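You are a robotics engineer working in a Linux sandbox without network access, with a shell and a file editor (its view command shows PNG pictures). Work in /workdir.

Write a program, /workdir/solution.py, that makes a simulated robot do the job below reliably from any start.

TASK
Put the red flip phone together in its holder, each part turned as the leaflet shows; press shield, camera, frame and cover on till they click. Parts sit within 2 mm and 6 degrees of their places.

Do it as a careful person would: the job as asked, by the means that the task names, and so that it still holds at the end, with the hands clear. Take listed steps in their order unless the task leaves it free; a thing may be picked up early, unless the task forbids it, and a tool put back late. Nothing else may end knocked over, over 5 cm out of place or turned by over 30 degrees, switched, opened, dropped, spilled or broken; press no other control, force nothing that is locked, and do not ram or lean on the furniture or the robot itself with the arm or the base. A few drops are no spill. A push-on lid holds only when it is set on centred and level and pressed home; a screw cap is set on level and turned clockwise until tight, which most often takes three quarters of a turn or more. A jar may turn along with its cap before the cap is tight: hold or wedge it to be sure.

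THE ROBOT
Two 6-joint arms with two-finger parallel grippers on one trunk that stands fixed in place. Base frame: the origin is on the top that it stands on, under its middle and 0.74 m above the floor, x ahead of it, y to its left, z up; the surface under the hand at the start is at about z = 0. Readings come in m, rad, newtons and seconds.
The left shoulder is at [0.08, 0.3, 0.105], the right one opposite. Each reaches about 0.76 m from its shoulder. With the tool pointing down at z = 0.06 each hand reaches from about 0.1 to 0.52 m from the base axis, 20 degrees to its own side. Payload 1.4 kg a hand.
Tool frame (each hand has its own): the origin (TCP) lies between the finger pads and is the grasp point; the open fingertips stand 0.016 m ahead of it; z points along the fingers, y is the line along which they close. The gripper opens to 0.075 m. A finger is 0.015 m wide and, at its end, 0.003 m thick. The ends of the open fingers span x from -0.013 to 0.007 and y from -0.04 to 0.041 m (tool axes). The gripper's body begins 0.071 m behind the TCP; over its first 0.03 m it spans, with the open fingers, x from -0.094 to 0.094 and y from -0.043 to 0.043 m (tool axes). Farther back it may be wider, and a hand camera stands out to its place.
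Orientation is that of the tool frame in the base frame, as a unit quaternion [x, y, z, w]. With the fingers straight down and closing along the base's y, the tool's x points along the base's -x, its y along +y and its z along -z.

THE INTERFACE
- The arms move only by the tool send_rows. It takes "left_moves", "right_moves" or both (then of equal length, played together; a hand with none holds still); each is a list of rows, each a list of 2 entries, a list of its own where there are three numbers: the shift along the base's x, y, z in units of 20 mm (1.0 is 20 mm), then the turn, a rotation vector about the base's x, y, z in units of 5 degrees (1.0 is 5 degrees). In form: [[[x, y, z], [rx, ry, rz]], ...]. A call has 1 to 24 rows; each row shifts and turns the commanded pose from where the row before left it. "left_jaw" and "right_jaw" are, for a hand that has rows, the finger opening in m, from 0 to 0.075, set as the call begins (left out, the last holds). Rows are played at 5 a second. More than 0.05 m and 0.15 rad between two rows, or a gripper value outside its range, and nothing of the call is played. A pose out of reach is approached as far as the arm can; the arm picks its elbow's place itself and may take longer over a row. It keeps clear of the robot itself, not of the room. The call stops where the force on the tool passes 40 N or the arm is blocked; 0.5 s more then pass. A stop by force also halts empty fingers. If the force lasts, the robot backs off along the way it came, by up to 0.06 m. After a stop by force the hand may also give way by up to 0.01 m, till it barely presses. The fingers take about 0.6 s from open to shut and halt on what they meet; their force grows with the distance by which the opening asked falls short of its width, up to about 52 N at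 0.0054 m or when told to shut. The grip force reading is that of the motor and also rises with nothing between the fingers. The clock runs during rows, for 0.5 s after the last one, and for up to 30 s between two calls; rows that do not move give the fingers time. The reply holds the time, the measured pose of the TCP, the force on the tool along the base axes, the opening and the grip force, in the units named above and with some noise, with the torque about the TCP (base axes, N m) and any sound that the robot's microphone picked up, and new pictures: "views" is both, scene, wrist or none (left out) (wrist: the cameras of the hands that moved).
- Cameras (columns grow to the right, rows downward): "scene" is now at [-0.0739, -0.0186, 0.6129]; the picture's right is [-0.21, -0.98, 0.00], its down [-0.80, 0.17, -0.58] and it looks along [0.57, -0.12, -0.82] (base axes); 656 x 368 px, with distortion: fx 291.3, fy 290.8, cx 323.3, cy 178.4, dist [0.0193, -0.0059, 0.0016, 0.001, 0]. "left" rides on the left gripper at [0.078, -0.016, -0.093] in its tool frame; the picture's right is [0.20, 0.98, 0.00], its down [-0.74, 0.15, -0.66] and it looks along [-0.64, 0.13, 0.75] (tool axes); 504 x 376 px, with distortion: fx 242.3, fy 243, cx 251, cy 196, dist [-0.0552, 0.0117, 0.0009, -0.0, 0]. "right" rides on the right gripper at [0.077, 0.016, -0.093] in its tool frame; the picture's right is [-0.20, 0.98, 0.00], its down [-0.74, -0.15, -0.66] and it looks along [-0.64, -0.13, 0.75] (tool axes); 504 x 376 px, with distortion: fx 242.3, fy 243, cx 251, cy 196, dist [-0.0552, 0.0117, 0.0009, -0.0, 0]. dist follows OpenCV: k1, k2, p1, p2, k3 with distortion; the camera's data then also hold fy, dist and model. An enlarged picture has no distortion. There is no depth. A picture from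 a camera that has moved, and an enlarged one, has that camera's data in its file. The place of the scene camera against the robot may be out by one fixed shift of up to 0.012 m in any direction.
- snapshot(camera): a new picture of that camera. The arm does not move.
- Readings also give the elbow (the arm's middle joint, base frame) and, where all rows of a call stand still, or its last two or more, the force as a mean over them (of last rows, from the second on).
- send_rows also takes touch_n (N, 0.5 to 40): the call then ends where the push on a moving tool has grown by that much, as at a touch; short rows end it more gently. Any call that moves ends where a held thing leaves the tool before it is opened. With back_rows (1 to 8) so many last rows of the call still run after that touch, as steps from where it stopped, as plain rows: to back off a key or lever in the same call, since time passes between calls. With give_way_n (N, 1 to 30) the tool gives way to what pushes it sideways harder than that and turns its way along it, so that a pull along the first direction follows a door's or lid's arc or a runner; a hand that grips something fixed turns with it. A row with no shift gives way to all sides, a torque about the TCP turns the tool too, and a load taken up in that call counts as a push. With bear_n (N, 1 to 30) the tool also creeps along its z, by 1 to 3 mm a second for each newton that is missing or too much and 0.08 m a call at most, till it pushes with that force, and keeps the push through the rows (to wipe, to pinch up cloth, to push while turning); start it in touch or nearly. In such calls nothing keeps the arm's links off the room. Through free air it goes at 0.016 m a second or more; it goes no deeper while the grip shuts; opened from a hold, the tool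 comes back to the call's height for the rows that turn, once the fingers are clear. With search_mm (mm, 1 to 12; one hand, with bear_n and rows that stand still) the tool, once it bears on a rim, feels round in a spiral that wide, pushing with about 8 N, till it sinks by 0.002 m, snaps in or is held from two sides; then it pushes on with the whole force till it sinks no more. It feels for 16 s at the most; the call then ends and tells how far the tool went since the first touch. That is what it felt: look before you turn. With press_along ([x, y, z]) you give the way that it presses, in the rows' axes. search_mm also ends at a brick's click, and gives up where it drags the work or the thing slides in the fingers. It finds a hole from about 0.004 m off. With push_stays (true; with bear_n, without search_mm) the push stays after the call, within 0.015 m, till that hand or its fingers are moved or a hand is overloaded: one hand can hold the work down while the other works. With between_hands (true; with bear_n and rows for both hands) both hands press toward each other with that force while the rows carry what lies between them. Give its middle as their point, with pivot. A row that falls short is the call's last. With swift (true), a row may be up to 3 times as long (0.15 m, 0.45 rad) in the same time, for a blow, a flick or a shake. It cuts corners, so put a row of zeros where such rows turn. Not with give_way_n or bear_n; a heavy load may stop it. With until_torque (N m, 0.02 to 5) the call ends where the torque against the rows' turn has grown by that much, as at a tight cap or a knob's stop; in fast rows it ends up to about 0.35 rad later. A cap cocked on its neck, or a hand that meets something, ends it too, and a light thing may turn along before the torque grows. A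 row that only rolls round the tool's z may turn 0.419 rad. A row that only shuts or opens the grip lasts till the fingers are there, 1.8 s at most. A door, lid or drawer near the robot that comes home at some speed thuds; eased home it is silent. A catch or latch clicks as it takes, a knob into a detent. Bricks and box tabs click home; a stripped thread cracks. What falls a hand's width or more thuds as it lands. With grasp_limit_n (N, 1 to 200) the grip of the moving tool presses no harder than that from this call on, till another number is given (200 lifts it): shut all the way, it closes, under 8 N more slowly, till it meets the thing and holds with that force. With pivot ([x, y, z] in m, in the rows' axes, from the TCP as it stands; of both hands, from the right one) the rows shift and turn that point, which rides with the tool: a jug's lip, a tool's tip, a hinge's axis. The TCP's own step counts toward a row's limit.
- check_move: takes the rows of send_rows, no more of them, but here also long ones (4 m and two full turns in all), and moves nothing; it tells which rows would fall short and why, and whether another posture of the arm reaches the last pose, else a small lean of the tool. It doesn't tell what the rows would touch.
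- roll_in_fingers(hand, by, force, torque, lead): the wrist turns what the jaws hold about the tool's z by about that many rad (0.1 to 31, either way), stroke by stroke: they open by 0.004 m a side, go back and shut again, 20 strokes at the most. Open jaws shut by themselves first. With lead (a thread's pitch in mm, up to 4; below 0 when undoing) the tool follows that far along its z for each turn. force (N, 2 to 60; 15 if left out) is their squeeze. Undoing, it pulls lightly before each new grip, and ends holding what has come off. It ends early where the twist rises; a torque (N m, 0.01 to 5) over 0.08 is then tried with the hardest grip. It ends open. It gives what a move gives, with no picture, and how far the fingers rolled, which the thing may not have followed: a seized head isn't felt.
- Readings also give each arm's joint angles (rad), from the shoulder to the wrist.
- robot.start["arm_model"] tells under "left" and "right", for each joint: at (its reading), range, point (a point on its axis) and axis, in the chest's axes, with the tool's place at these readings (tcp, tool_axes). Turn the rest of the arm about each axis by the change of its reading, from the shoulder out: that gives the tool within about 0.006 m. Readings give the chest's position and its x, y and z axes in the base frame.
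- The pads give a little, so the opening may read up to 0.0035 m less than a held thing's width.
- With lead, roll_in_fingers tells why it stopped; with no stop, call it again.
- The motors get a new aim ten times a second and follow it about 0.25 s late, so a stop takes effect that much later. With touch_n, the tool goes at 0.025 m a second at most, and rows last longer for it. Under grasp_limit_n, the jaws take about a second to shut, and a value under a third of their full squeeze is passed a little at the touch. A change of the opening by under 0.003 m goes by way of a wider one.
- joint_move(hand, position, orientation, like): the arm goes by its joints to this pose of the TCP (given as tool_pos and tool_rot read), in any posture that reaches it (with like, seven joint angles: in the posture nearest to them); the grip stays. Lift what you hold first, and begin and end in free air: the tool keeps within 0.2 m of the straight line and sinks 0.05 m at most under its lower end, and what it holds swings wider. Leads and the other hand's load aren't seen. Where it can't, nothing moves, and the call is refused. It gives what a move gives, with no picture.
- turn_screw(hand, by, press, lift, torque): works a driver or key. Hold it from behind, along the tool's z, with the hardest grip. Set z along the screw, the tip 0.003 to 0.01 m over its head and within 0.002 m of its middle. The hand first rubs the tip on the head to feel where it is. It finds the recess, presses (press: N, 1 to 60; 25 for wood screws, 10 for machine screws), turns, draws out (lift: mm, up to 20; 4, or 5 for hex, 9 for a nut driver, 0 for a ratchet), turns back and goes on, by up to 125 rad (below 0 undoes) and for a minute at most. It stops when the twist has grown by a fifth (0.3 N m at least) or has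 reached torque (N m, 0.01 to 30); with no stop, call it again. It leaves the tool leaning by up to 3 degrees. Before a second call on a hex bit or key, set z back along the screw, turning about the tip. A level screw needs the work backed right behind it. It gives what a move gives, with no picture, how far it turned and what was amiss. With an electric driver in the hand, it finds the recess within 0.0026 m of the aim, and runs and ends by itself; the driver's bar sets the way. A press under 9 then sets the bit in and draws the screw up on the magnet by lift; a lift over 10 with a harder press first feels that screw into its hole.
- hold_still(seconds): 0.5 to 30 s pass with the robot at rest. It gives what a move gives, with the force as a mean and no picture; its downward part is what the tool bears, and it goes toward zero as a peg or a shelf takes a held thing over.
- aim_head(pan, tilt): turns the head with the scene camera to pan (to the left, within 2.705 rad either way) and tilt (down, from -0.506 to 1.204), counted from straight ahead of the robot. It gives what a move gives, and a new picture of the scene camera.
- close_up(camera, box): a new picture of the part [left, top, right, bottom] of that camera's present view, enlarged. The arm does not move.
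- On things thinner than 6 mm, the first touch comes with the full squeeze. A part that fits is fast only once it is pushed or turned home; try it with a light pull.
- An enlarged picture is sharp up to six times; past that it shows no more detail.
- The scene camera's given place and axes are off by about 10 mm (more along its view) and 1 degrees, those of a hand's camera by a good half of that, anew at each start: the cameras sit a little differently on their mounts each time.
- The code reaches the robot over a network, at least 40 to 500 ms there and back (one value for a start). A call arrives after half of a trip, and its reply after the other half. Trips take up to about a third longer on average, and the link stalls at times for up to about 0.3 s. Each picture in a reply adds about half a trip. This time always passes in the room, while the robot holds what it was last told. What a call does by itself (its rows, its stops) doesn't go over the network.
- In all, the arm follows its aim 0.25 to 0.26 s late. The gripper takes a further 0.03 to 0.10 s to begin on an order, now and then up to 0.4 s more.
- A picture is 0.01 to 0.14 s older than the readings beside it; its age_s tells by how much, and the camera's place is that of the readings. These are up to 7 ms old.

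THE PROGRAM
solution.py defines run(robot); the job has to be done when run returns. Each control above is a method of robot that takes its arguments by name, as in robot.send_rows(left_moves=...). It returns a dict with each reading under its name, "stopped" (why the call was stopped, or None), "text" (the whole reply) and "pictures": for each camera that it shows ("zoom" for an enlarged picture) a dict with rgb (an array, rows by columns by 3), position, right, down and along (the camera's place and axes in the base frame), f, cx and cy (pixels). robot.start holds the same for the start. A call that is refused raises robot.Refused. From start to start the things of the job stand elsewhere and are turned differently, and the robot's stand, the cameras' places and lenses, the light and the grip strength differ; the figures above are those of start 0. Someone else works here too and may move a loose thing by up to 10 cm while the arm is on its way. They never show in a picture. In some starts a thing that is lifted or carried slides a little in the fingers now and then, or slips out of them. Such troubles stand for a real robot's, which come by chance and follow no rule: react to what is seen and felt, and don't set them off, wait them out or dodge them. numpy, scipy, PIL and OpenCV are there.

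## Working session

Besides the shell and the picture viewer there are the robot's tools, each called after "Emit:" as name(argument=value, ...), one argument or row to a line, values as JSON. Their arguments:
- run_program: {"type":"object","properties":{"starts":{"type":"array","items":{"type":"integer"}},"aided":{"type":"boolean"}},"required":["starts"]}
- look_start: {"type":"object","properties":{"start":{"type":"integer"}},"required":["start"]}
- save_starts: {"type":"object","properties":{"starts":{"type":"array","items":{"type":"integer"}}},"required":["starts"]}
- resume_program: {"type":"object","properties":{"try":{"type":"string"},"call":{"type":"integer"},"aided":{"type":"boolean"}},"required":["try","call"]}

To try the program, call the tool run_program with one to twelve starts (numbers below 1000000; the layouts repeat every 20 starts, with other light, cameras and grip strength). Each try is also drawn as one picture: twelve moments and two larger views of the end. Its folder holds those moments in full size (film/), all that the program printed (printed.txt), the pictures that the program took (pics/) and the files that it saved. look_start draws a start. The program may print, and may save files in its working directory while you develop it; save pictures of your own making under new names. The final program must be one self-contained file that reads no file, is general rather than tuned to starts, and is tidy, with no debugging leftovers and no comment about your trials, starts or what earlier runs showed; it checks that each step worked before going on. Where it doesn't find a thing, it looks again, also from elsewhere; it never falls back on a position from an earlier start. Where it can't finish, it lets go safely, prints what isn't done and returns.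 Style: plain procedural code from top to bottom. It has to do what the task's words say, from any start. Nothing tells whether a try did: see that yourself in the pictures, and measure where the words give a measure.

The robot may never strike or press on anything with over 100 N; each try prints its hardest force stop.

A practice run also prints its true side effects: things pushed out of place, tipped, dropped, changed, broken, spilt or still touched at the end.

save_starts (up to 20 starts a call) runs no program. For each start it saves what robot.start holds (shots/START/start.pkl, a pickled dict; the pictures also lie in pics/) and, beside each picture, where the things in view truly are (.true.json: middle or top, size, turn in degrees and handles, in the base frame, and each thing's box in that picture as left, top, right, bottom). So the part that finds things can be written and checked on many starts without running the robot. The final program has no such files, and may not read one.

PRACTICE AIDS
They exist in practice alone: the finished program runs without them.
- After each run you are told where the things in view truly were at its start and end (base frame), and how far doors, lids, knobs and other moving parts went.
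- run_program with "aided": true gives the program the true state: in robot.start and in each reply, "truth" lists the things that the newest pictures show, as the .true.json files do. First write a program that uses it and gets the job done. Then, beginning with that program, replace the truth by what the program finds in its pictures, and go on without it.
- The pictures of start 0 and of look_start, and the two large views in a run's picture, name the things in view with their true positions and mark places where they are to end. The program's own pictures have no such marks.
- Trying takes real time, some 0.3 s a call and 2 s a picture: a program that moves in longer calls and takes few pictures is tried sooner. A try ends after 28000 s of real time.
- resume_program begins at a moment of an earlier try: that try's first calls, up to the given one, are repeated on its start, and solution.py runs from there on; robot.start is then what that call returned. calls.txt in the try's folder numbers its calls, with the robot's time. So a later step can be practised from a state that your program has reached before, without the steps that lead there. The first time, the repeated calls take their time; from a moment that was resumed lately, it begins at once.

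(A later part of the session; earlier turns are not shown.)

```bash
cd /workdir; wc -l src/*.py dev/*.py; cat src/10_geom.py src/20_shapes.py src/30_models.py
```

```text
   67 src/10_geom.py
   87 src/20_shapes.py
  126 src/30_models.py
  175 src/40_vision.py
  129 src/50_arm.py
  119 src/60_look.py
  200 src/70_work.py
   18 dev/a1.py
   25 dev/a2.py
   14 dev/a3.py
   56 dev/base.py
    9 dev/calls.py
   42 dev/data.py
   21 dev/e1.py
   29 dev/e2.py
   64 dev/e3.py
   26 dev/e4.py
   18 dev/e5.py
   13 dev/e6.py
    9 dev/e7.py
   23 dev/e8.py
   23 dev/e9.py
   15 dev/f0.py
   26 dev/f1.py
   32 dev/f2.py
   26 dev/kin.py
    7 dev/lay.py
   65 dev/lib.py
   14 dev/m0.py
   45 dev/m1.py
   33 dev/m2.py
   34 dev/pfit.py
   11 dev/plot.py
   40 dev/rec.py
    6 dev/show.py
   25 dev/topview.py
   26 dev/trav.py
    8 dev/v.py
 1706 total
import cv2
import numpy as np
from scipy.spatial.transform import Rotation

# ---------------------------------------------------------------- geometry
# Poses are 4x4 matrices. Lengths are in mm; angles are in degrees, joints and twists in rad.


def pose(x=0.0, y=0.0, z=0.0, yaw=0.0, pitch=0.0, roll=0.0):
    T = np.eye(4)
    T[:3, :3] = Rotation.from_euler("ZYX", [yaw, pitch, roll], degrees=True).as_matrix()
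    T[:3, 3] = x, y, z
    return T


def inv(T):
    return np.linalg.inv(T)


def apply(T, points):
    return np.asarray(points, float) @ T[:3, :3].T + T[:3, 3]


def shifted(T, shift):
    return pose(*shift) @ T


def turned(T, rotation):
    """A pose turned about its own origin by a rotation matrix in base axes."""
    T = T.copy()
    T[:3, :3] = rotation @ T[:3, :3]
    return T


def from_twist(twist):
    T = np.eye(4)
    T[:3, :3] = Rotation.from_rotvec(twist[3:]).as_matrix()
    T[:3, 3] = twist[:3]
    return T


def to_twist(T):
    return np.r_[T[:3, 3], Rotation.from_matrix(T[:3, :3]).as_rotvec()]


def step_between(A, B):
    """Shift and rotation vector, in base axes, that lead from pose A to pose B."""
    return np.r_[B[:3, 3] - A[:3, 3], Rotation.from_matrix(B[:3, :3] @ A[:3, :3].T).as_rotvec()]


def yaw_of(T):
    return np.degrees(np.arctan2(-T[0, 1], T[1, 1]))


def tilt_of(T):
    return np.degrees(np.arccos(np.clip(T[2, 2], -1, 1)))


def wrap(angle):
    return (angle + 180) % 360 - 180


def spread(xy, z, tilt, yaw):
    """Standard deviations of a pose, as a twist in the thing's own axes."""
    return np.r_[xy, xy, z, np.radians([tilt, tilt, yaw])]


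# ---------------------------------------------------------------- what the things look like
# A thing is a table of edge points: place, outward normal, tone, side, layer in a pile.
# The tone weighs the colours so that the inside of an outline is the brighter side.
# Thing axes: x toward the phone's hinge, y to the left, z up from the thing's underside.

LIGHT = (0.4, 0.4, 0.2)
DARK = (-0.33, -0.34, -0.33)
BLACK = (0.0, -0.3, -0.8)
RED = (1.0, -0.6, -0.3)
BLUE = (-0.9, 0.0, 0.6)
GREEN = (-0.8, 0.3, -0.3)
YELLOW = (0.6, 0.3, -0.9)
WARM = (0.9, 0.1, -0.5)
ALL, NEAR, FAR = 0, 1, -1  # an edge shows always, or only where its wall faces to / from the camera


def rectangle(x, y, length, width, radius=0.0):
    corners = []
    for k, (sx, sy) in enumerate([(1, 1), (-1, 1), (-1, -1), (1, -1)]):
        for a in np.radians(90 * k + np.linspace(0, 90, 5 if radius else 1)):
            corners.append([x + sx * (length / 2 - radius) + radius * np.cos(a),
                            y + sy * (width / 2 - radius) + radius * np.sin(a)])
    return np.array(corners)


def line(a, b, z, tone, side=ALL, step=1.5):
    """Edge points from a to b, with the inside on the left."""
    a, b = np.array(a, float), np.array(b, float)
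    length = np.linalg.norm(b - a)
    count = int(length / step + 0.5)
    dx, dy = (b - a) / length
    return np.array([[*(a + (b - a) * (k + 0.75) / (count + 0.5)), z, dy, -dx, 0, *tone, side, 0]
                     for k in range(count)]).reshape(-1, 11)


def outline(corners, z, tone, side=ALL, step=1.5):
    return np.vstack([line(a, b, z, tone, side, step) for a, b in zip(corners, np.roll(corners, -1, 0))])


def circle(x, y, radius, z, tone, side=ALL, count=12):
    return np.array([[x + radius * np.cos(a), y + radius * np.sin(a), z, np.cos(a), np.sin(a), 0, *tone, side, 0]
                     for a in np.linspace(0, 2 * np.pi, count, endpoint=False)])


def block(corners, bottom, top, tone, step=1.5):
    """The silhouette of an upright prism."""
    return np.vstack([outline(corners, bottom, tone, NEAR, step), outline(corners, top, tone, FAR, step)])


def mirrored(edges, axis):
    other = edges.copy()
    other[:, [axis, axis + 3]] *= -1
    return np.vstack([edges, other])


def moved(edges, T):
    return np.c_[apply(T, edges[:, :3]), edges[:, 3:6] @ T[:3, :3].T, edges[:, 6:]]


def wall(a, b, bottom, top, tone):
    """The silhouette of one side of an upright prism."""
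    return np.vstack([line(a, b, bottom, tone, NEAR, 1), line(a, b, top, tone, FAR, 1)])


def box(x, y, length, width, top):
    """A solid that hides what lies behind it, but not its own edges."""
    return [x - length / 2 + 0.15, y - width / 2 + 0.15, 0, x + length / 2 - 0.15, y + width / 2 - 0.15, top - 0.15]


def make_thing(size, edges, boxes=()):
    length, width, height = size
    corners = [[x * length / 2, y * width / 2, z] for x in (-1, 1) for y in (-1, 1) for z in (0, height)]
    return {"size": size, "corners": np.array(corners), "edges": np.vstack(edges),
            "boxes": np.reshape(boxes, (-1, 6)), "layers": 0}


def piled(base, parts):
    """One thing made of a base and of the (thing, pose) pairs that lie on it, from the bottom up."""
    edges, boxes = base["edges"], base["boxes"]
    for layer, (thing, T) in enumerate(parts, 1):
        local = apply(inv(T), edges[:, :3])
        covered = (np.abs(local[:, :2]) < np.array(thing["size"][:2]) / 2 + 0.2).all(1)
        edges = np.vstack([edges[~covered], moved(thing["edges"], T) + layer * np.eye(11)[10]])
        boxes = np.vstack([boxes, thing["boxes"] + np.tile(T[:3, 3], 2)])
    return dict(base, edges=edges, boxes=boxes, layers=len(parts))


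def holder_shape():
    bracket = np.vstack([
        wall((58.5, 15.45), (58.5, 31.5), 10, 16.9, DARK), wall((58.5, 31.5), (42.4, 31.5), 10, 16.9, DARK),
        wall((42.4, 31.5), (42.4, 28.5), 10, 16.9, DARK), wall((55.5, 15.45), (58.5, 15.45), 10, 16.9, DARK),
        line((42.4, 26.5), (52.5, 26.5), 10, DARK, NEAR, 1), line((53.5, 25.5), (53.5, 15.45), 10, DARK, NEAR, 1)])
    return make_thing((117, 63, 22), [
        mirrored(mirrored(bracket, 0), 1),
        wall((-58.45, 7.9), (-58.45, -7.9), 10, 17.1, YELLOW),
        mirrored(wall((-55.45, 7.9), (-58.45, 7.9), 10, 17.1, YELLOW), 1),
        outline(rectangle(0, 0, 136, 84, 5.8), 8.9, (0.7, 0, -0.7), step=6)],
        [solid for x in (-1, 1) for y in (-1, 1)
         for solid in (box(50.45 * x, 29 * y, 16.1, 5, 16.9), box(56 * x, 23.5 * y, 5, 16, 16.9))])


def housing_shape():
    dull, bright = (-1, 0, 0), (1, 0, 0)
    pocket, inner, outer = rectangle(-14, 0, 67, 43), rectangle(0, 0, 101.1, 47, 2), rectangle(0, 0, 103.5, 49.65, 2)
    body = rectangle(0, 0, 106, 52, 4)
    sides = np.vstack([block(body, 7.1, 11.6, RED), outline(body, 0, BLACK, NEAR)])
    return make_thing((106, 52, 13), [
        sides[(sides[:, 0] > -50) | (np.abs(sides[:, 1]) > 11) | (sides[:, 9] == FAR)],
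        *[outline(rectangle(-41.55 + 11.01 * i, 13.13 * j, 9.29, 11.32), 10, dull, step=2.5)
          for i in range(4) for j in (-1, 0, 1)],
        outline(rectangle(8.05, 0, 17.92, 37.56), 10, dull), outline(rectangle(44.1, 0, 5.17, 14.16), 11.58, (0, 1, 0)),
        outline(pocket, 11.5, dull, FAR, 3), outline(pocket, 10, bright, FAR, 3),
        outline(inner, 12.95, dull, FAR, 3), outline(inner, 11.5, bright, FAR, 3),
        outline(outer, 12.95, bright, NEAR, 3), outline(outer, 11.4, dull, NEAR, 3)],
        [box(0, 0, 106, 52, 10), box(56, 0, 6, 30, 13), box(-51.15, 0, 1.2, 49, 12.95), box(51.15, 0, 1.2, 49, 12.95),
         box(0, -24.15, 103, 1.3, 12.95), box(0, 24.15, 103, 1.3, 12.95)])


def mat_shape():
    return make_thing((66, 42, 3.7), [
        outline(rectangle(0, 0, 65.75, 41.85, 1), 3.55, (0, 0, 1), FAR),
        *[circle(-27.42 + 11.02 * i, 13.19 * j, 2.1, 3.7, DARK) for i in range(4) for j in (-1, 0, 1)],
        circle(22, 0, 8.29, 3.7, DARK, count=32), circle(22, 0, 3.41, 3.7, LIGHT),
        mirrored(outline(rectangle(22.18, 15.45, 7.77, 6.23), 3.7, DARK), 1)], [box(0, 0, 65.7, 41.8, 3.55)])


def board_shape():
    plate = rectangle(-6, 0, 11.7, 29.5)
    return make_thing((100, 46, 3), [
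        outline(rectangle(0, 0, 100, 46, 2), 1, BLUE), block(rectangle(-31, 0, 28.4, 17.95), 1, 3.1, WARM),
        outline(plate, 2.9, WARM, FAR), outline(plate, 1, (0.5, 0, -0.8), NEAR),
        block(rectangle(22, 6, 16, 20), 1, 2.4, BLACK), outline(rectangle(40, -13, 14.5, 14.5), 3, (1, 0, 0))],
        [box(0, 0, 100, 46, 1)])


def shield_shape():
    return make_thing((19, 23, 3), [
        block(rectangle(0, 0, 18.9, 22.6), 0, 3, YELLOW, 0.8),
        *[circle(5.23 * i, 7.2 * j, 0.6, 3, DARK, count=8) for i in (-1, 1) for j in (-1, 0, 1)]],
        [box(0, 0, 18.8, 22.5, 3)])


def camera_shape():
    return make_thing((11, 11, 6), [
        block(rectangle(0, 0, 11, 11), 0, 4.58, DARK, 0.6),
        circle(0, 0, 2.4, 6.1, LIGHT, count=24), circle(0, 0, 1.55, 6.1, DARK, count=16)], [box(0, 0, 11, 11, 4.58)])


def sim_shape():
    card = np.array([[12.5, 7.5], [-12.5, 7.5], [-12.5, -7.5], [9.4, -7.5], [12.5, -4.4]])
    return make_thing((25, 15, 0.8), [
        outline(card, 0.8, LIGHT, step=1), outline(rectangle(-8.31, 0, 6.87, 13.9), 0.8, GREEN, step=0.7)])


def frame_shape():
    window = (0, 0.3, 0.8)
    return make_thing((106, 52, 9), [
        block(rectangle(0, 0, 106, 52, 3.5), 0, 6.7, BLACK), outline(rectangle(14.05, 0, 9.15, 30.3), 9.2, LIGHT),
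        *[mirrored(circle(x, 21.1, 1.31, 9.2, WARM), 1) for x in (14.03, -47.16)],
        block(rectangle(-20.6, 0, 51.7, 34.9), 9, 2.3, window), block(rectangle(39.9, -12.7, 13.5, 13.5), 9, 4.9, window),
        circle(35.1, 9.6, 10.5, 9, DARK, FAR, 32), circle(35.1, 9.6, 10.5, 4.9, LIGHT, FAR, 32)],
        [box(0, -21.8, 106, 8.4, 6.7), box(0, 21.8, 106, 8.4, 6.7), box(-49.8, 0, 6.4, 52, 6.7),
         box(50, 0, 6, 52, 6.7), box(15, 0, 19, 49, 9)])


def ringer_shape():
    return make_thing((20, 20, 4), [
        circle(0, 0, 8.16, 4, DARK, count=48), circle(0, 0, 3.64, 4, (1, 0, -1), count=32),
        circle(0, 0, 10, 3.7, DARK, FAR, 24)], [box(0, 0, 15, 15, 3.7)])


def battery_shape():
    return make_thing((50, 34, 5.7), [
        block(rectangle(0, 0, 50, 34, 1), 0.47, 5.48, (0.8, -0.1, -0.8)),
        outline(rectangle(21.6, 0, 5.27, 32.56), 5.7, (0, 0, 1))], [box(0, 0, 50, 34, 5.48)])


def cover_shape():
    return make_thing((106, 52, 4), [
        outline(rectangle(0, 0, 106, 52, 3.8), 3.6, RED), circle(40.13, -12.96, 3.84, 4, (-1, 0.6, 0.3), NEAR, 24),
        *[outline(rectangle(35.17 + 2.54 * k, 9.61, 1.02, (14, 13.1, 8.1)[abs(k)]), 4, (-1, 0, 0))
          for k in range(-2, 3)]], [box(0, 0, 106, 52, 3.6)])


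def rest_shape(length, width):
    return make_thing((length, width, 13), [outline(rectangle(0, 0, length, width, 5.6), 3.45, WARM, step=2)])


SHAPES = {"holder": holder_shape(), "wide rest": rest_shape(120, 222), "narrow rest": rest_shape(60, 240),
          "housing": housing_shape(), "key mat": mat_shape(), "board": board_shape(), "shield": shield_shape(),
          "camera": camera_shape(), "sim": sim_shape(), "frame": frame_shape(), "ringer": ringer_shape(),
          "battery": battery_shape(), "cover": cover_shape()}

# Where along its rest a part is laid out.
RESTS = {"wide rest": {"cover": 84.2, "board": 0, "key mat": -80},
         "narrow rest": {"shield": 104.4, "camera": 56.5, "sim": 11.3, "ringer": -39, "battery": -98.4}}
REST_HEIGHT = 13


def fingertip_shape():
    """The left fingertip's outline as its camera sees it: x toward the tip, y out from the pad."""
    tone = (-0.2, -0.4, -0.6)
    corners = [(-0.11, 1.15), (0, 1.5), (-0.04, 2), (-0.19, 2.45), (-0.6, 2.95), (-1.1, 3.22), (-3, 3.8)]
    edges = np.vstack([line(a, b, 0, tone, step=0.15) for a, b in zip(corners, corners[1:])])
    edges[:, 2] = np.interp(edges[:, 0], [-3, -1.1, -0.6], [3.13, 0.39, 0])
    return np.vstack([edges, line((-0.48, 0.2), (-0.48, 0.75), 0, tone, step=0.15),
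                      line((-3, 0), (-0.7, 0), 0, tone, step=0.25)])


# Sections through a finger in the hand's axes: height, x from, x to, thickness.
FINGER = [(1.7, -5.8, 6, 3.2), (41, -15, 14, 7), (82, -24, 32, 21)]
```

```bash
cd /workdir; cat src/40_vision.py src/50_arm.py
```

```text
# ---------------------------------------------------------------- finding things in pictures


def as_view(picture):
    """An enlarged (undistorted) picture, ready for measuring."""
    camera = np.eye(4)
    axes = np.array([picture["right"], picture["down"], picture["along"]]).T
    camera[:3, :3] = Rotation.from_matrix(axes).as_matrix()
    camera[:3, 3] = np.array(picture["position"]) * 1000
    image = picture["rgb"].astype(np.float32)
    return {"image": cv2.GaussianBlur(image, (0, 0), 0.7), "camera": camera, "f": picture["f"],
            "centre": np.array([picture["cx"], picture["cy"]]), "hidden": np.zeros(image.shape[:2], np.uint8)}


def pixels(view, points):
    """Pixels of points that are given in the camera's axes."""
    return view["f"] * points[..., :2] / np.maximum(points[..., 2:], 1.0) + view["centre"]


def sample(image, uv):
    uv = uv.astype(np.float32)
    return cv2.remap(image, uv[..., 0], uv[..., 1], cv2.INTER_LINEAR, borderMode=cv2.BORDER_REPLICATE)


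def hide(view, points, margin):
    """Marks what lies behind a convex body (corners in the camera's axes) as not to be measured."""
    hull = cv2.convexHull(np.clip(pixels(view, points), -9000, 9000).astype(np.int32))
    cv2.fillConvexPoly(view["hidden"], hull, 1)
    cv2.polylines(view["hidden"], [hull], True, 1, int(2 * margin * view["f"] / points[:, 2].max()) + 3)


def behind_boxes(points, eye, boxes):
    """Which points are hidden from the eye by a box (x0, y0, z0, x1, y1, z1)."""
    ray = (eye - points + 1e-9)[:, None]
    a, b = (boxes[:, :3] - points[:, None]) / ray, (boxes[:, 3:] - points[:, None]) / ray
    enter, leave = np.minimum(a, b).max(2), np.maximum(a, b).min(2)
    return (leave > np.maximum(enter, 0) + 1e-3).any(1)


def facing(thing, eye):
    edges = thing["edges"]
    ray = eye - edges[:, :3]
    toward = np.sum(ray * edges[:, 3:6], 1) / np.linalg.norm(ray, axis=1)
    edges = edges[toward * edges[:, 9] >= 0]
    return edges[~behind_boxes(edges[:, :3], eye, thing["boxes"])]


def visible(view, thing, T):
    """The edge points of a thing at pose T that a view shows."""
    M = inv(view["camera"]) @ T
    edges = facing(thing, inv(M)[:3, 3])
    uv = np.round(pixels(view, apply(M, edges[:, :3]))).astype(int)
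    rows, columns = view["hidden"].shape
    inside = (uv >= 4).all(1) & (uv[:, 0] < columns - 4) & (uv[:, 1] < rows - 4)
    return edges[inside][view["hidden"][uv[inside, 1], uv[inside, 0]] == 0]


def match_edges(view, edges, T, reach):
    """Seeks each edge point across its edge. Gives pixel, normal, whether found and pixels per mm."""
    M = inv(view["camera"]) @ T
    points = apply(M, edges[:, :3])
    uv = pixels(view, points)
    along = pixels(view, points + 0.1 * np.cross([0, 0, 1], edges[:, 3:6]) @ M[:3, :3].T) - uv
    normal = along[:, ::-1] * [-1, 1] / np.linalg.norm(along, axis=1, keepdims=True)
    scale = view["f"] / points[:, 2]
    radius = np.maximum(reach * scale, 2.5)
    steps = np.arange(-int(radius.max()) - 3, int(radius.max()) + 4)
    strip = uv[:, None] + steps[None, :, None] * normal[:, None]
    beside = (normal[:, ::-1] * [-1, 1])[:, None]
    colours = sum(sample(view["image"], strip + k * beside) for k in (-1.2, 0, 1.2)) / 3
    tone = np.einsum("nsc,nc->ns", colours, edges[:, 6:9])
    slope = (tone[:, :-2] - tone[:, 2:]) / 2
    before, here, after = slope[:, :-2], slope[:, 1:-1], slope[:, 2:]
    away = steps[None, 2:-2] / radius[:, None]
    peak = (here >= before) & (here > after) & (here > 1.6) & (np.abs(away) <= 1)
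    best = np.argmax(np.where(peak, here * np.exp(-away ** 2), 0), 1)
    at = np.arange(len(edges)), best
    bend = np.minimum(before[at] - 2 * here[at] + after[at], -1e-6)
    offset = steps[2:-2][best] + np.clip(0.5 * (before[at] - after[at]) / bend, -0.5, 0.5)
    return uv + offset[:, None] * normal, normal, peak[at], scale


def edge_errors(view, edges, T, found, normal):
    """Distances in pixels from the found edges, and their slopes by a twist of the thing."""
    M = inv(view["camera"]) @ T
    points = apply(M, edges[:, :3])
    error = np.sum((found - pixels(view, points)) * normal, 1)
    slope = np.c_[normal, -np.sum(normal * points[:, :2], 1) / points[:, 2]] * view["f"] / points[:, 2:]
    slope = slope @ M[:3, :3]
    return error, np.c_[slope, np.cross(edges[:, :3], slope)]


def slid(edges, slides):
    """Edge points with each layer of a pile slid by its own small (x, y, turn)."""
    x, y, turn = np.vstack([np.zeros(3), slides])[edges[:, 10].astype(int)].T
    return np.c_[edges[:, 0] + x - turn * edges[:, 1], edges[:, 1] + y + turn * edges[:, 0], edges[:, 2:]]


def fit(views, thing, guess, deviation, reach=2.0):
    """Fits a thing's pose to the edges in the views, from a guess with the given deviation.

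    Gives the pose, the share of its visible edge points that agree, and how far its layers have slid.
    """
    T, share, slides = guess, 0.0, np.zeros((thing["layers"], 3))
    prior = np.diag(1 / np.r_[deviation, np.tile([0.08, 0.08, 0.002], len(slides))] ** 2)
    for reach in [r for r in (6, 4, 3, 2, 1.4, 1, 0.7, 0.5, 0.35, 0.3) if r <= reach]:
        shown = [(view, visible(view, thing, T)) for view in views]
        matches = [(view, edges, *match_edges(view, slid(edges, slides), T, reach)) for view, edges in shown if len(edges)]
        if sum(len(m[1]) for m in matches) < 12:
            return T, 0.0, slides
        layer = np.concatenate([m[1][:, 10:11] for m in matches])
        found = np.concatenate([m[4] for m in matches])
        scale = np.concatenate([m[5] for m in matches])
        limit = np.maximum(reach * scale, 1.6)
        noise = np.hypot(0.5, 0.12 * scale) * max(1.0, reach / 0.5)
        for narrow in (1.5, 1.0, 0.7, 0.7):
            parts = [edge_errors(view, slid(edges, slides), T, uv, normal) for view, edges, uv, normal, _, _ in matches]
            error, slope = np.concatenate([p[0] for p in parts]), np.vstack([p[1] for p in parts])
            slope = np.hstack([slope] + [slope[:, [0, 1, 5]] * (layer == k + 1) for k in range(len(slides))])
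            weight = found * np.maximum(1 - (error / (narrow * limit)) ** 2, 0) ** 2 / noise ** 2
            pull = slope.T @ (weight * error) - prior @ np.r_[to_twist(inv(guess) @ T), slides.ravel()]
            change = np.linalg.solve(slope.T @ (slope * weight[:, None]) + prior, pull)
            T, slides = T @ from_twist(change[:6]), slides + change[6:].reshape(-1, 3)
        share = np.mean(found & (np.abs(error) < np.maximum(0.2 * scale, 1.0)))
    return T, share, slides


def search(view, thing, guess, reach, turns, cell, count=1):
    """Slides and turns a thing in its own plane around a guess. Gives the best (score, pose) pairs."""
    M = inv(view["camera"]) @ guess
    eye = inv(M)[:3, 3]
    height = np.median(thing["edges"][:, 2])
    border = int(np.linalg.norm(thing["edges"][:, :2], axis=1).max() / cell) + int(20 / cell)
    nx, ny = (np.broadcast_to(reach, 2) / cell).astype(int)
    xs, ys = np.arange(-nx - border, nx + border + 1) * cell, np.arange(-ny - border, ny + border + 1) * cell
    uv = pixels(view, apply(M, np.stack(np.broadcast_arrays(xs[:, None], ys[None], height), -1)))
    blur = max(0.4 * cell * view["f"] / np.linalg.norm(eye), 0.3)
    top = cv2.GaussianBlur(sample(cv2.GaussianBlur(view["image"], (0, 0), blur), uv), (0, 0), 0.7)
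    rows, columns = view["hidden"].shape
    shown = (uv > 0).all(2) & (uv[..., 0] < columns) & (uv[..., 1] < rows) & (sample(view["hidden"], uv) == 0)
    slopes, answers = {}, {}

    def answer(tone, direction):
        if tone not in slopes:
            gx, gy = np.gradient(top @ np.float32(tone))
            size = np.hypot(gx, gy) + 1e-3
            slopes[tone] = gx / size, gy / size, size ** 2 / (size ** 2 + 9)
        if (tone, direction) not in answers:
            gx, gy, strength = slopes[tone]
            agree = -(gx * float(np.cos(direction * np.pi / 12)) + gy * float(np.sin(direction * np.pi / 12)))
            answers[tone, direction] = np.where(shown, 50 * strength * np.maximum(agree, 0) ** 4, 12).astype(np.int16)
        return answers[tone, direction]

    best = np.zeros((2 * nx + 1, 2 * ny + 1))
    best_turn = np.zeros_like(best)
    for turn in turns:
        edges = moved(facing(thing, apply(pose(yaw=-turn), eye)), pose(yaw=turn))
        edges = edges[np.linspace(0, len(edges) - 1, min(len(edges), 160)).astype(int)]
        flat = eye[:2] + (edges[:, :2] - eye[:2]) * (height - eye[2]) / (edges[:, 2:3] - eye[2])
        cells = np.clip(np.round(flat / cell).astype(int) + border, 0, 2 * border)
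        directions = np.round(np.arctan2(edges[:, 4], edges[:, 3]) * 12 / np.pi).astype(int) % 24
        total = np.zeros(best.shape, np.int16)
        for (i, j), tone, direction in zip(cells, edges[:, 6:9], directions):
            total += answer(tuple(tone), direction)[i:i + 2 * nx + 1, j:j + 2 * ny + 1]
        score = total / (50 * len(edges))
        best_turn[score > best] = turn
        best = np.maximum(best, score)
    results, gap = [], int(2.5 / cell) + 2
    for _ in range(count):
        i, j = np.unravel_index(np.argmax(best), best.shape)
        results.append((best[i, j], guess @ pose((i - nx) * cell, (j - ny) * cell, 0, best_turn[i, j])))
        best[max(i - gap, 0):i + gap + 1, max(j - gap, 0):j + gap + 1] = 0
    return results


# ---------------------------------------------------------------- moving an arm
# Hand axes: origin between the fingertips, x away from the camera, y along the jaws, z up the fingers.

TIPS = pose(-3, 0, 16, pitch=180)
JOINTS = [0, 1, 3, 4, 5, 6]
STILL = np.zeros(6)


class Mishap(Exception):
    """A step has not worked and has to be begun anew."""


def make_arm(robot, name):
    model = robot.start["arm_model"][name]
    chest = np.array(robot.start["chest position"])
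    tool = pose(*1000 * (chest + model["tcp"]))
    tool[:3, :3] = Rotation.from_matrix(np.transpose(model["tool_axes"])).as_matrix()
    axes = np.array(model["axis"])[JOINTS]
    arm = {"robot": robot, "name": name, "side": 1 if name == "left" else -1, "lens": robot.start["pictures"][name],
           "points": 1000 * (chest + np.array(model["point"])[JOINTS]), "at": np.array(model["at"])[JOINTS],
           "axes": axes / np.linalg.norm(axes, axis=1, keepdims=True), "range": np.array(model["range"])[JOINTS],
           "home": tool @ TIPS, "skew": np.eye(3)}
    take_readings(arm, robot.start)
    arm["eye"] = inv(arm["hand"]) @ as_view(arm["lens"])["camera"]
    return arm


def take_readings(arm, reply):
    """The hand's pose is the one read, turned by the skew that the pictures have shown."""
    name = arm["name"]
    tool = pose(*1000 * np.array(reply[name + "_tool_pos"]))
    tool[:3, :3] = Rotation.from_quat(reply[name + "_tool_rot"]).as_matrix()
    arm["hand"] = turned(tool @ TIPS, arm["skew"])
    arm["opening"] = 1000 * reply[name + "_grip_width"]
    arm["force"] = np.array(reply[name + "_ft_force"])


def forward(arm, angles):
    """The hand's pose at these joint angles, and its slopes by them."""
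    T, points, axes = np.eye(4), [], []
    for point, axis, angle in zip(arm["points"], arm["axes"], angles - arm["at"]):
        points.append(apply(T, point))
        axes.append(T[:3, :3] @ axis)
        joint = from_twist(np.r_[0, 0, 0, axis * angle])
        joint[:3, 3] = point - apply(joint, point)
        T = T @ joint
    T = turned(T @ arm["home"], arm["skew"])
    return T, np.c_[np.cross(axes, T[:3, 3] - points), axes].T


def bearing(arm, T):
    x, y = T[:2, 3] - arm["points"][0, :2]
    return np.degrees(np.arctan2(y, x))


def joints_for(arm, goal):
    """Joint angles for a hand pose, and by how many degrees they keep clear of their limits."""
    swing = bearing(arm, goal)
    angles = np.radians([-arm["side"] * swing, 25, 80, 70, 90, -arm["side"] * wrap(swing - yaw_of(goal))])
    for _ in range(30):
        T, slopes = forward(arm, angles)
        change = np.linalg.lstsq(slopes, step_between(T, goal), rcond=None)[0]
        angles = angles + change / max(1.0, np.abs(change).max() / 0.4)
        if np.abs(change).max() < 1e-4:
            return angles, np.degrees(np.minimum(angles - arm["range"][:, 0], arm["range"][:, 1] - angles).min())
    return angles, -90.0


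def within_reach(arm, goal):
    """The pose with the fingers leaned outward just enough for the wrist."""
    across = pose(yaw=bearing(arm, goal))[:3, 1]
    for lean in range(0, 46, 3):
        leaned = turned(goal, Rotation.from_rotvec(-np.radians(lean) * across).as_matrix())
        if joints_for(arm, leaned)[1] > 3:
            return leaned
    raise Mishap("a place is out of reach")


def send(arm, steps, opening=None, **options):
    """Plays steps of the fingertips (shift and rotation vector, base axes), one a row."""
    rows, hand = [], arm["hand"]
    for step in steps:
        after = shifted(turned(hand, Rotation.from_rotvec(step[3:]).as_matrix()), step[:3])
        row = step_between(*[turned(T, arm["skew"].T) @ inv(TIPS) for T in (hand, after)])
        rows.append([(row[:3] / 20).round(6).tolist(), (np.degrees(row[3:]) / 5).round(6).tolist()])
        hand = after
    if opening is not None:
        options[arm["name"] + "_jaw"] = float(np.clip(opening, 0, 75)) / 1000
    for first in range(0, len(rows), 24):
        reply = arm["robot"].send_rows(**{arm["name"] + "_moves": rows[first:first + 24]}, **options)
        take_readings(arm, reply)
        if reply["stopped"]:
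            raise Mishap(reply["stopped"])
    return reply


def straight(step, pace=20):
    """A step cut into rows of at most so many mm."""
    count = int(max(np.linalg.norm(step[:3]) / pace, np.linalg.norm(step[3:]) / 0.1)) + 1
    return [np.asarray(step, float) / count] * count


def upward(height):
    return np.array([0, 0, height, 0, 0, 0], float)


def travel(arm, goal, **options):
    """Swings the hand to a pose in free air, turning the wrist the way its range allows."""
    goal = within_reach(arm, goal)
    for _ in range(3):
        start, end = joints_for(arm, arm["hand"])[0], joints_for(arm, goal)[0]
        path = [forward(arm, angles)[0] for angles in np.linspace(start, end, int(np.abs(end - start).max() / 0.09) + 2)]
        for T, height in zip(path, np.linspace(arm["hand"][2, 3], goal[2, 3], len(path))):
            T[2, 3] = height
        send(arm, [row for A, B in zip(path, path[1:]) for row in straight(step_between(A, B), 45)] + [STILL], **options)
        left = step_between(arm["hand"], goal)
        if np.linalg.norm(left[:3]) < 12 and np.linalg.norm(left[3:]) < 0.1:
            return
    raise Mishap("the arm did not get to its goal")


def settle(arm, step, lift=8):
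    """Rises, makes a small step and comes down, with every joint's slack taken up from the same side."""
    rock = np.r_[0, 0, 0, apply(pose(yaw=bearing(arm, arm["hand"])), [0.035, 0.028, -0.04])]
    return send(arm, [upward(lift + max(step[2], 0)), *straight(step - upward(step[2]) + rock), STILL, -rock, STILL,
                      *straight(upward(min(step[2], 0) - lift + 3), 9), upward(-3), STILL, STILL,
                      0.15 * rock + upward(1.3)])
```

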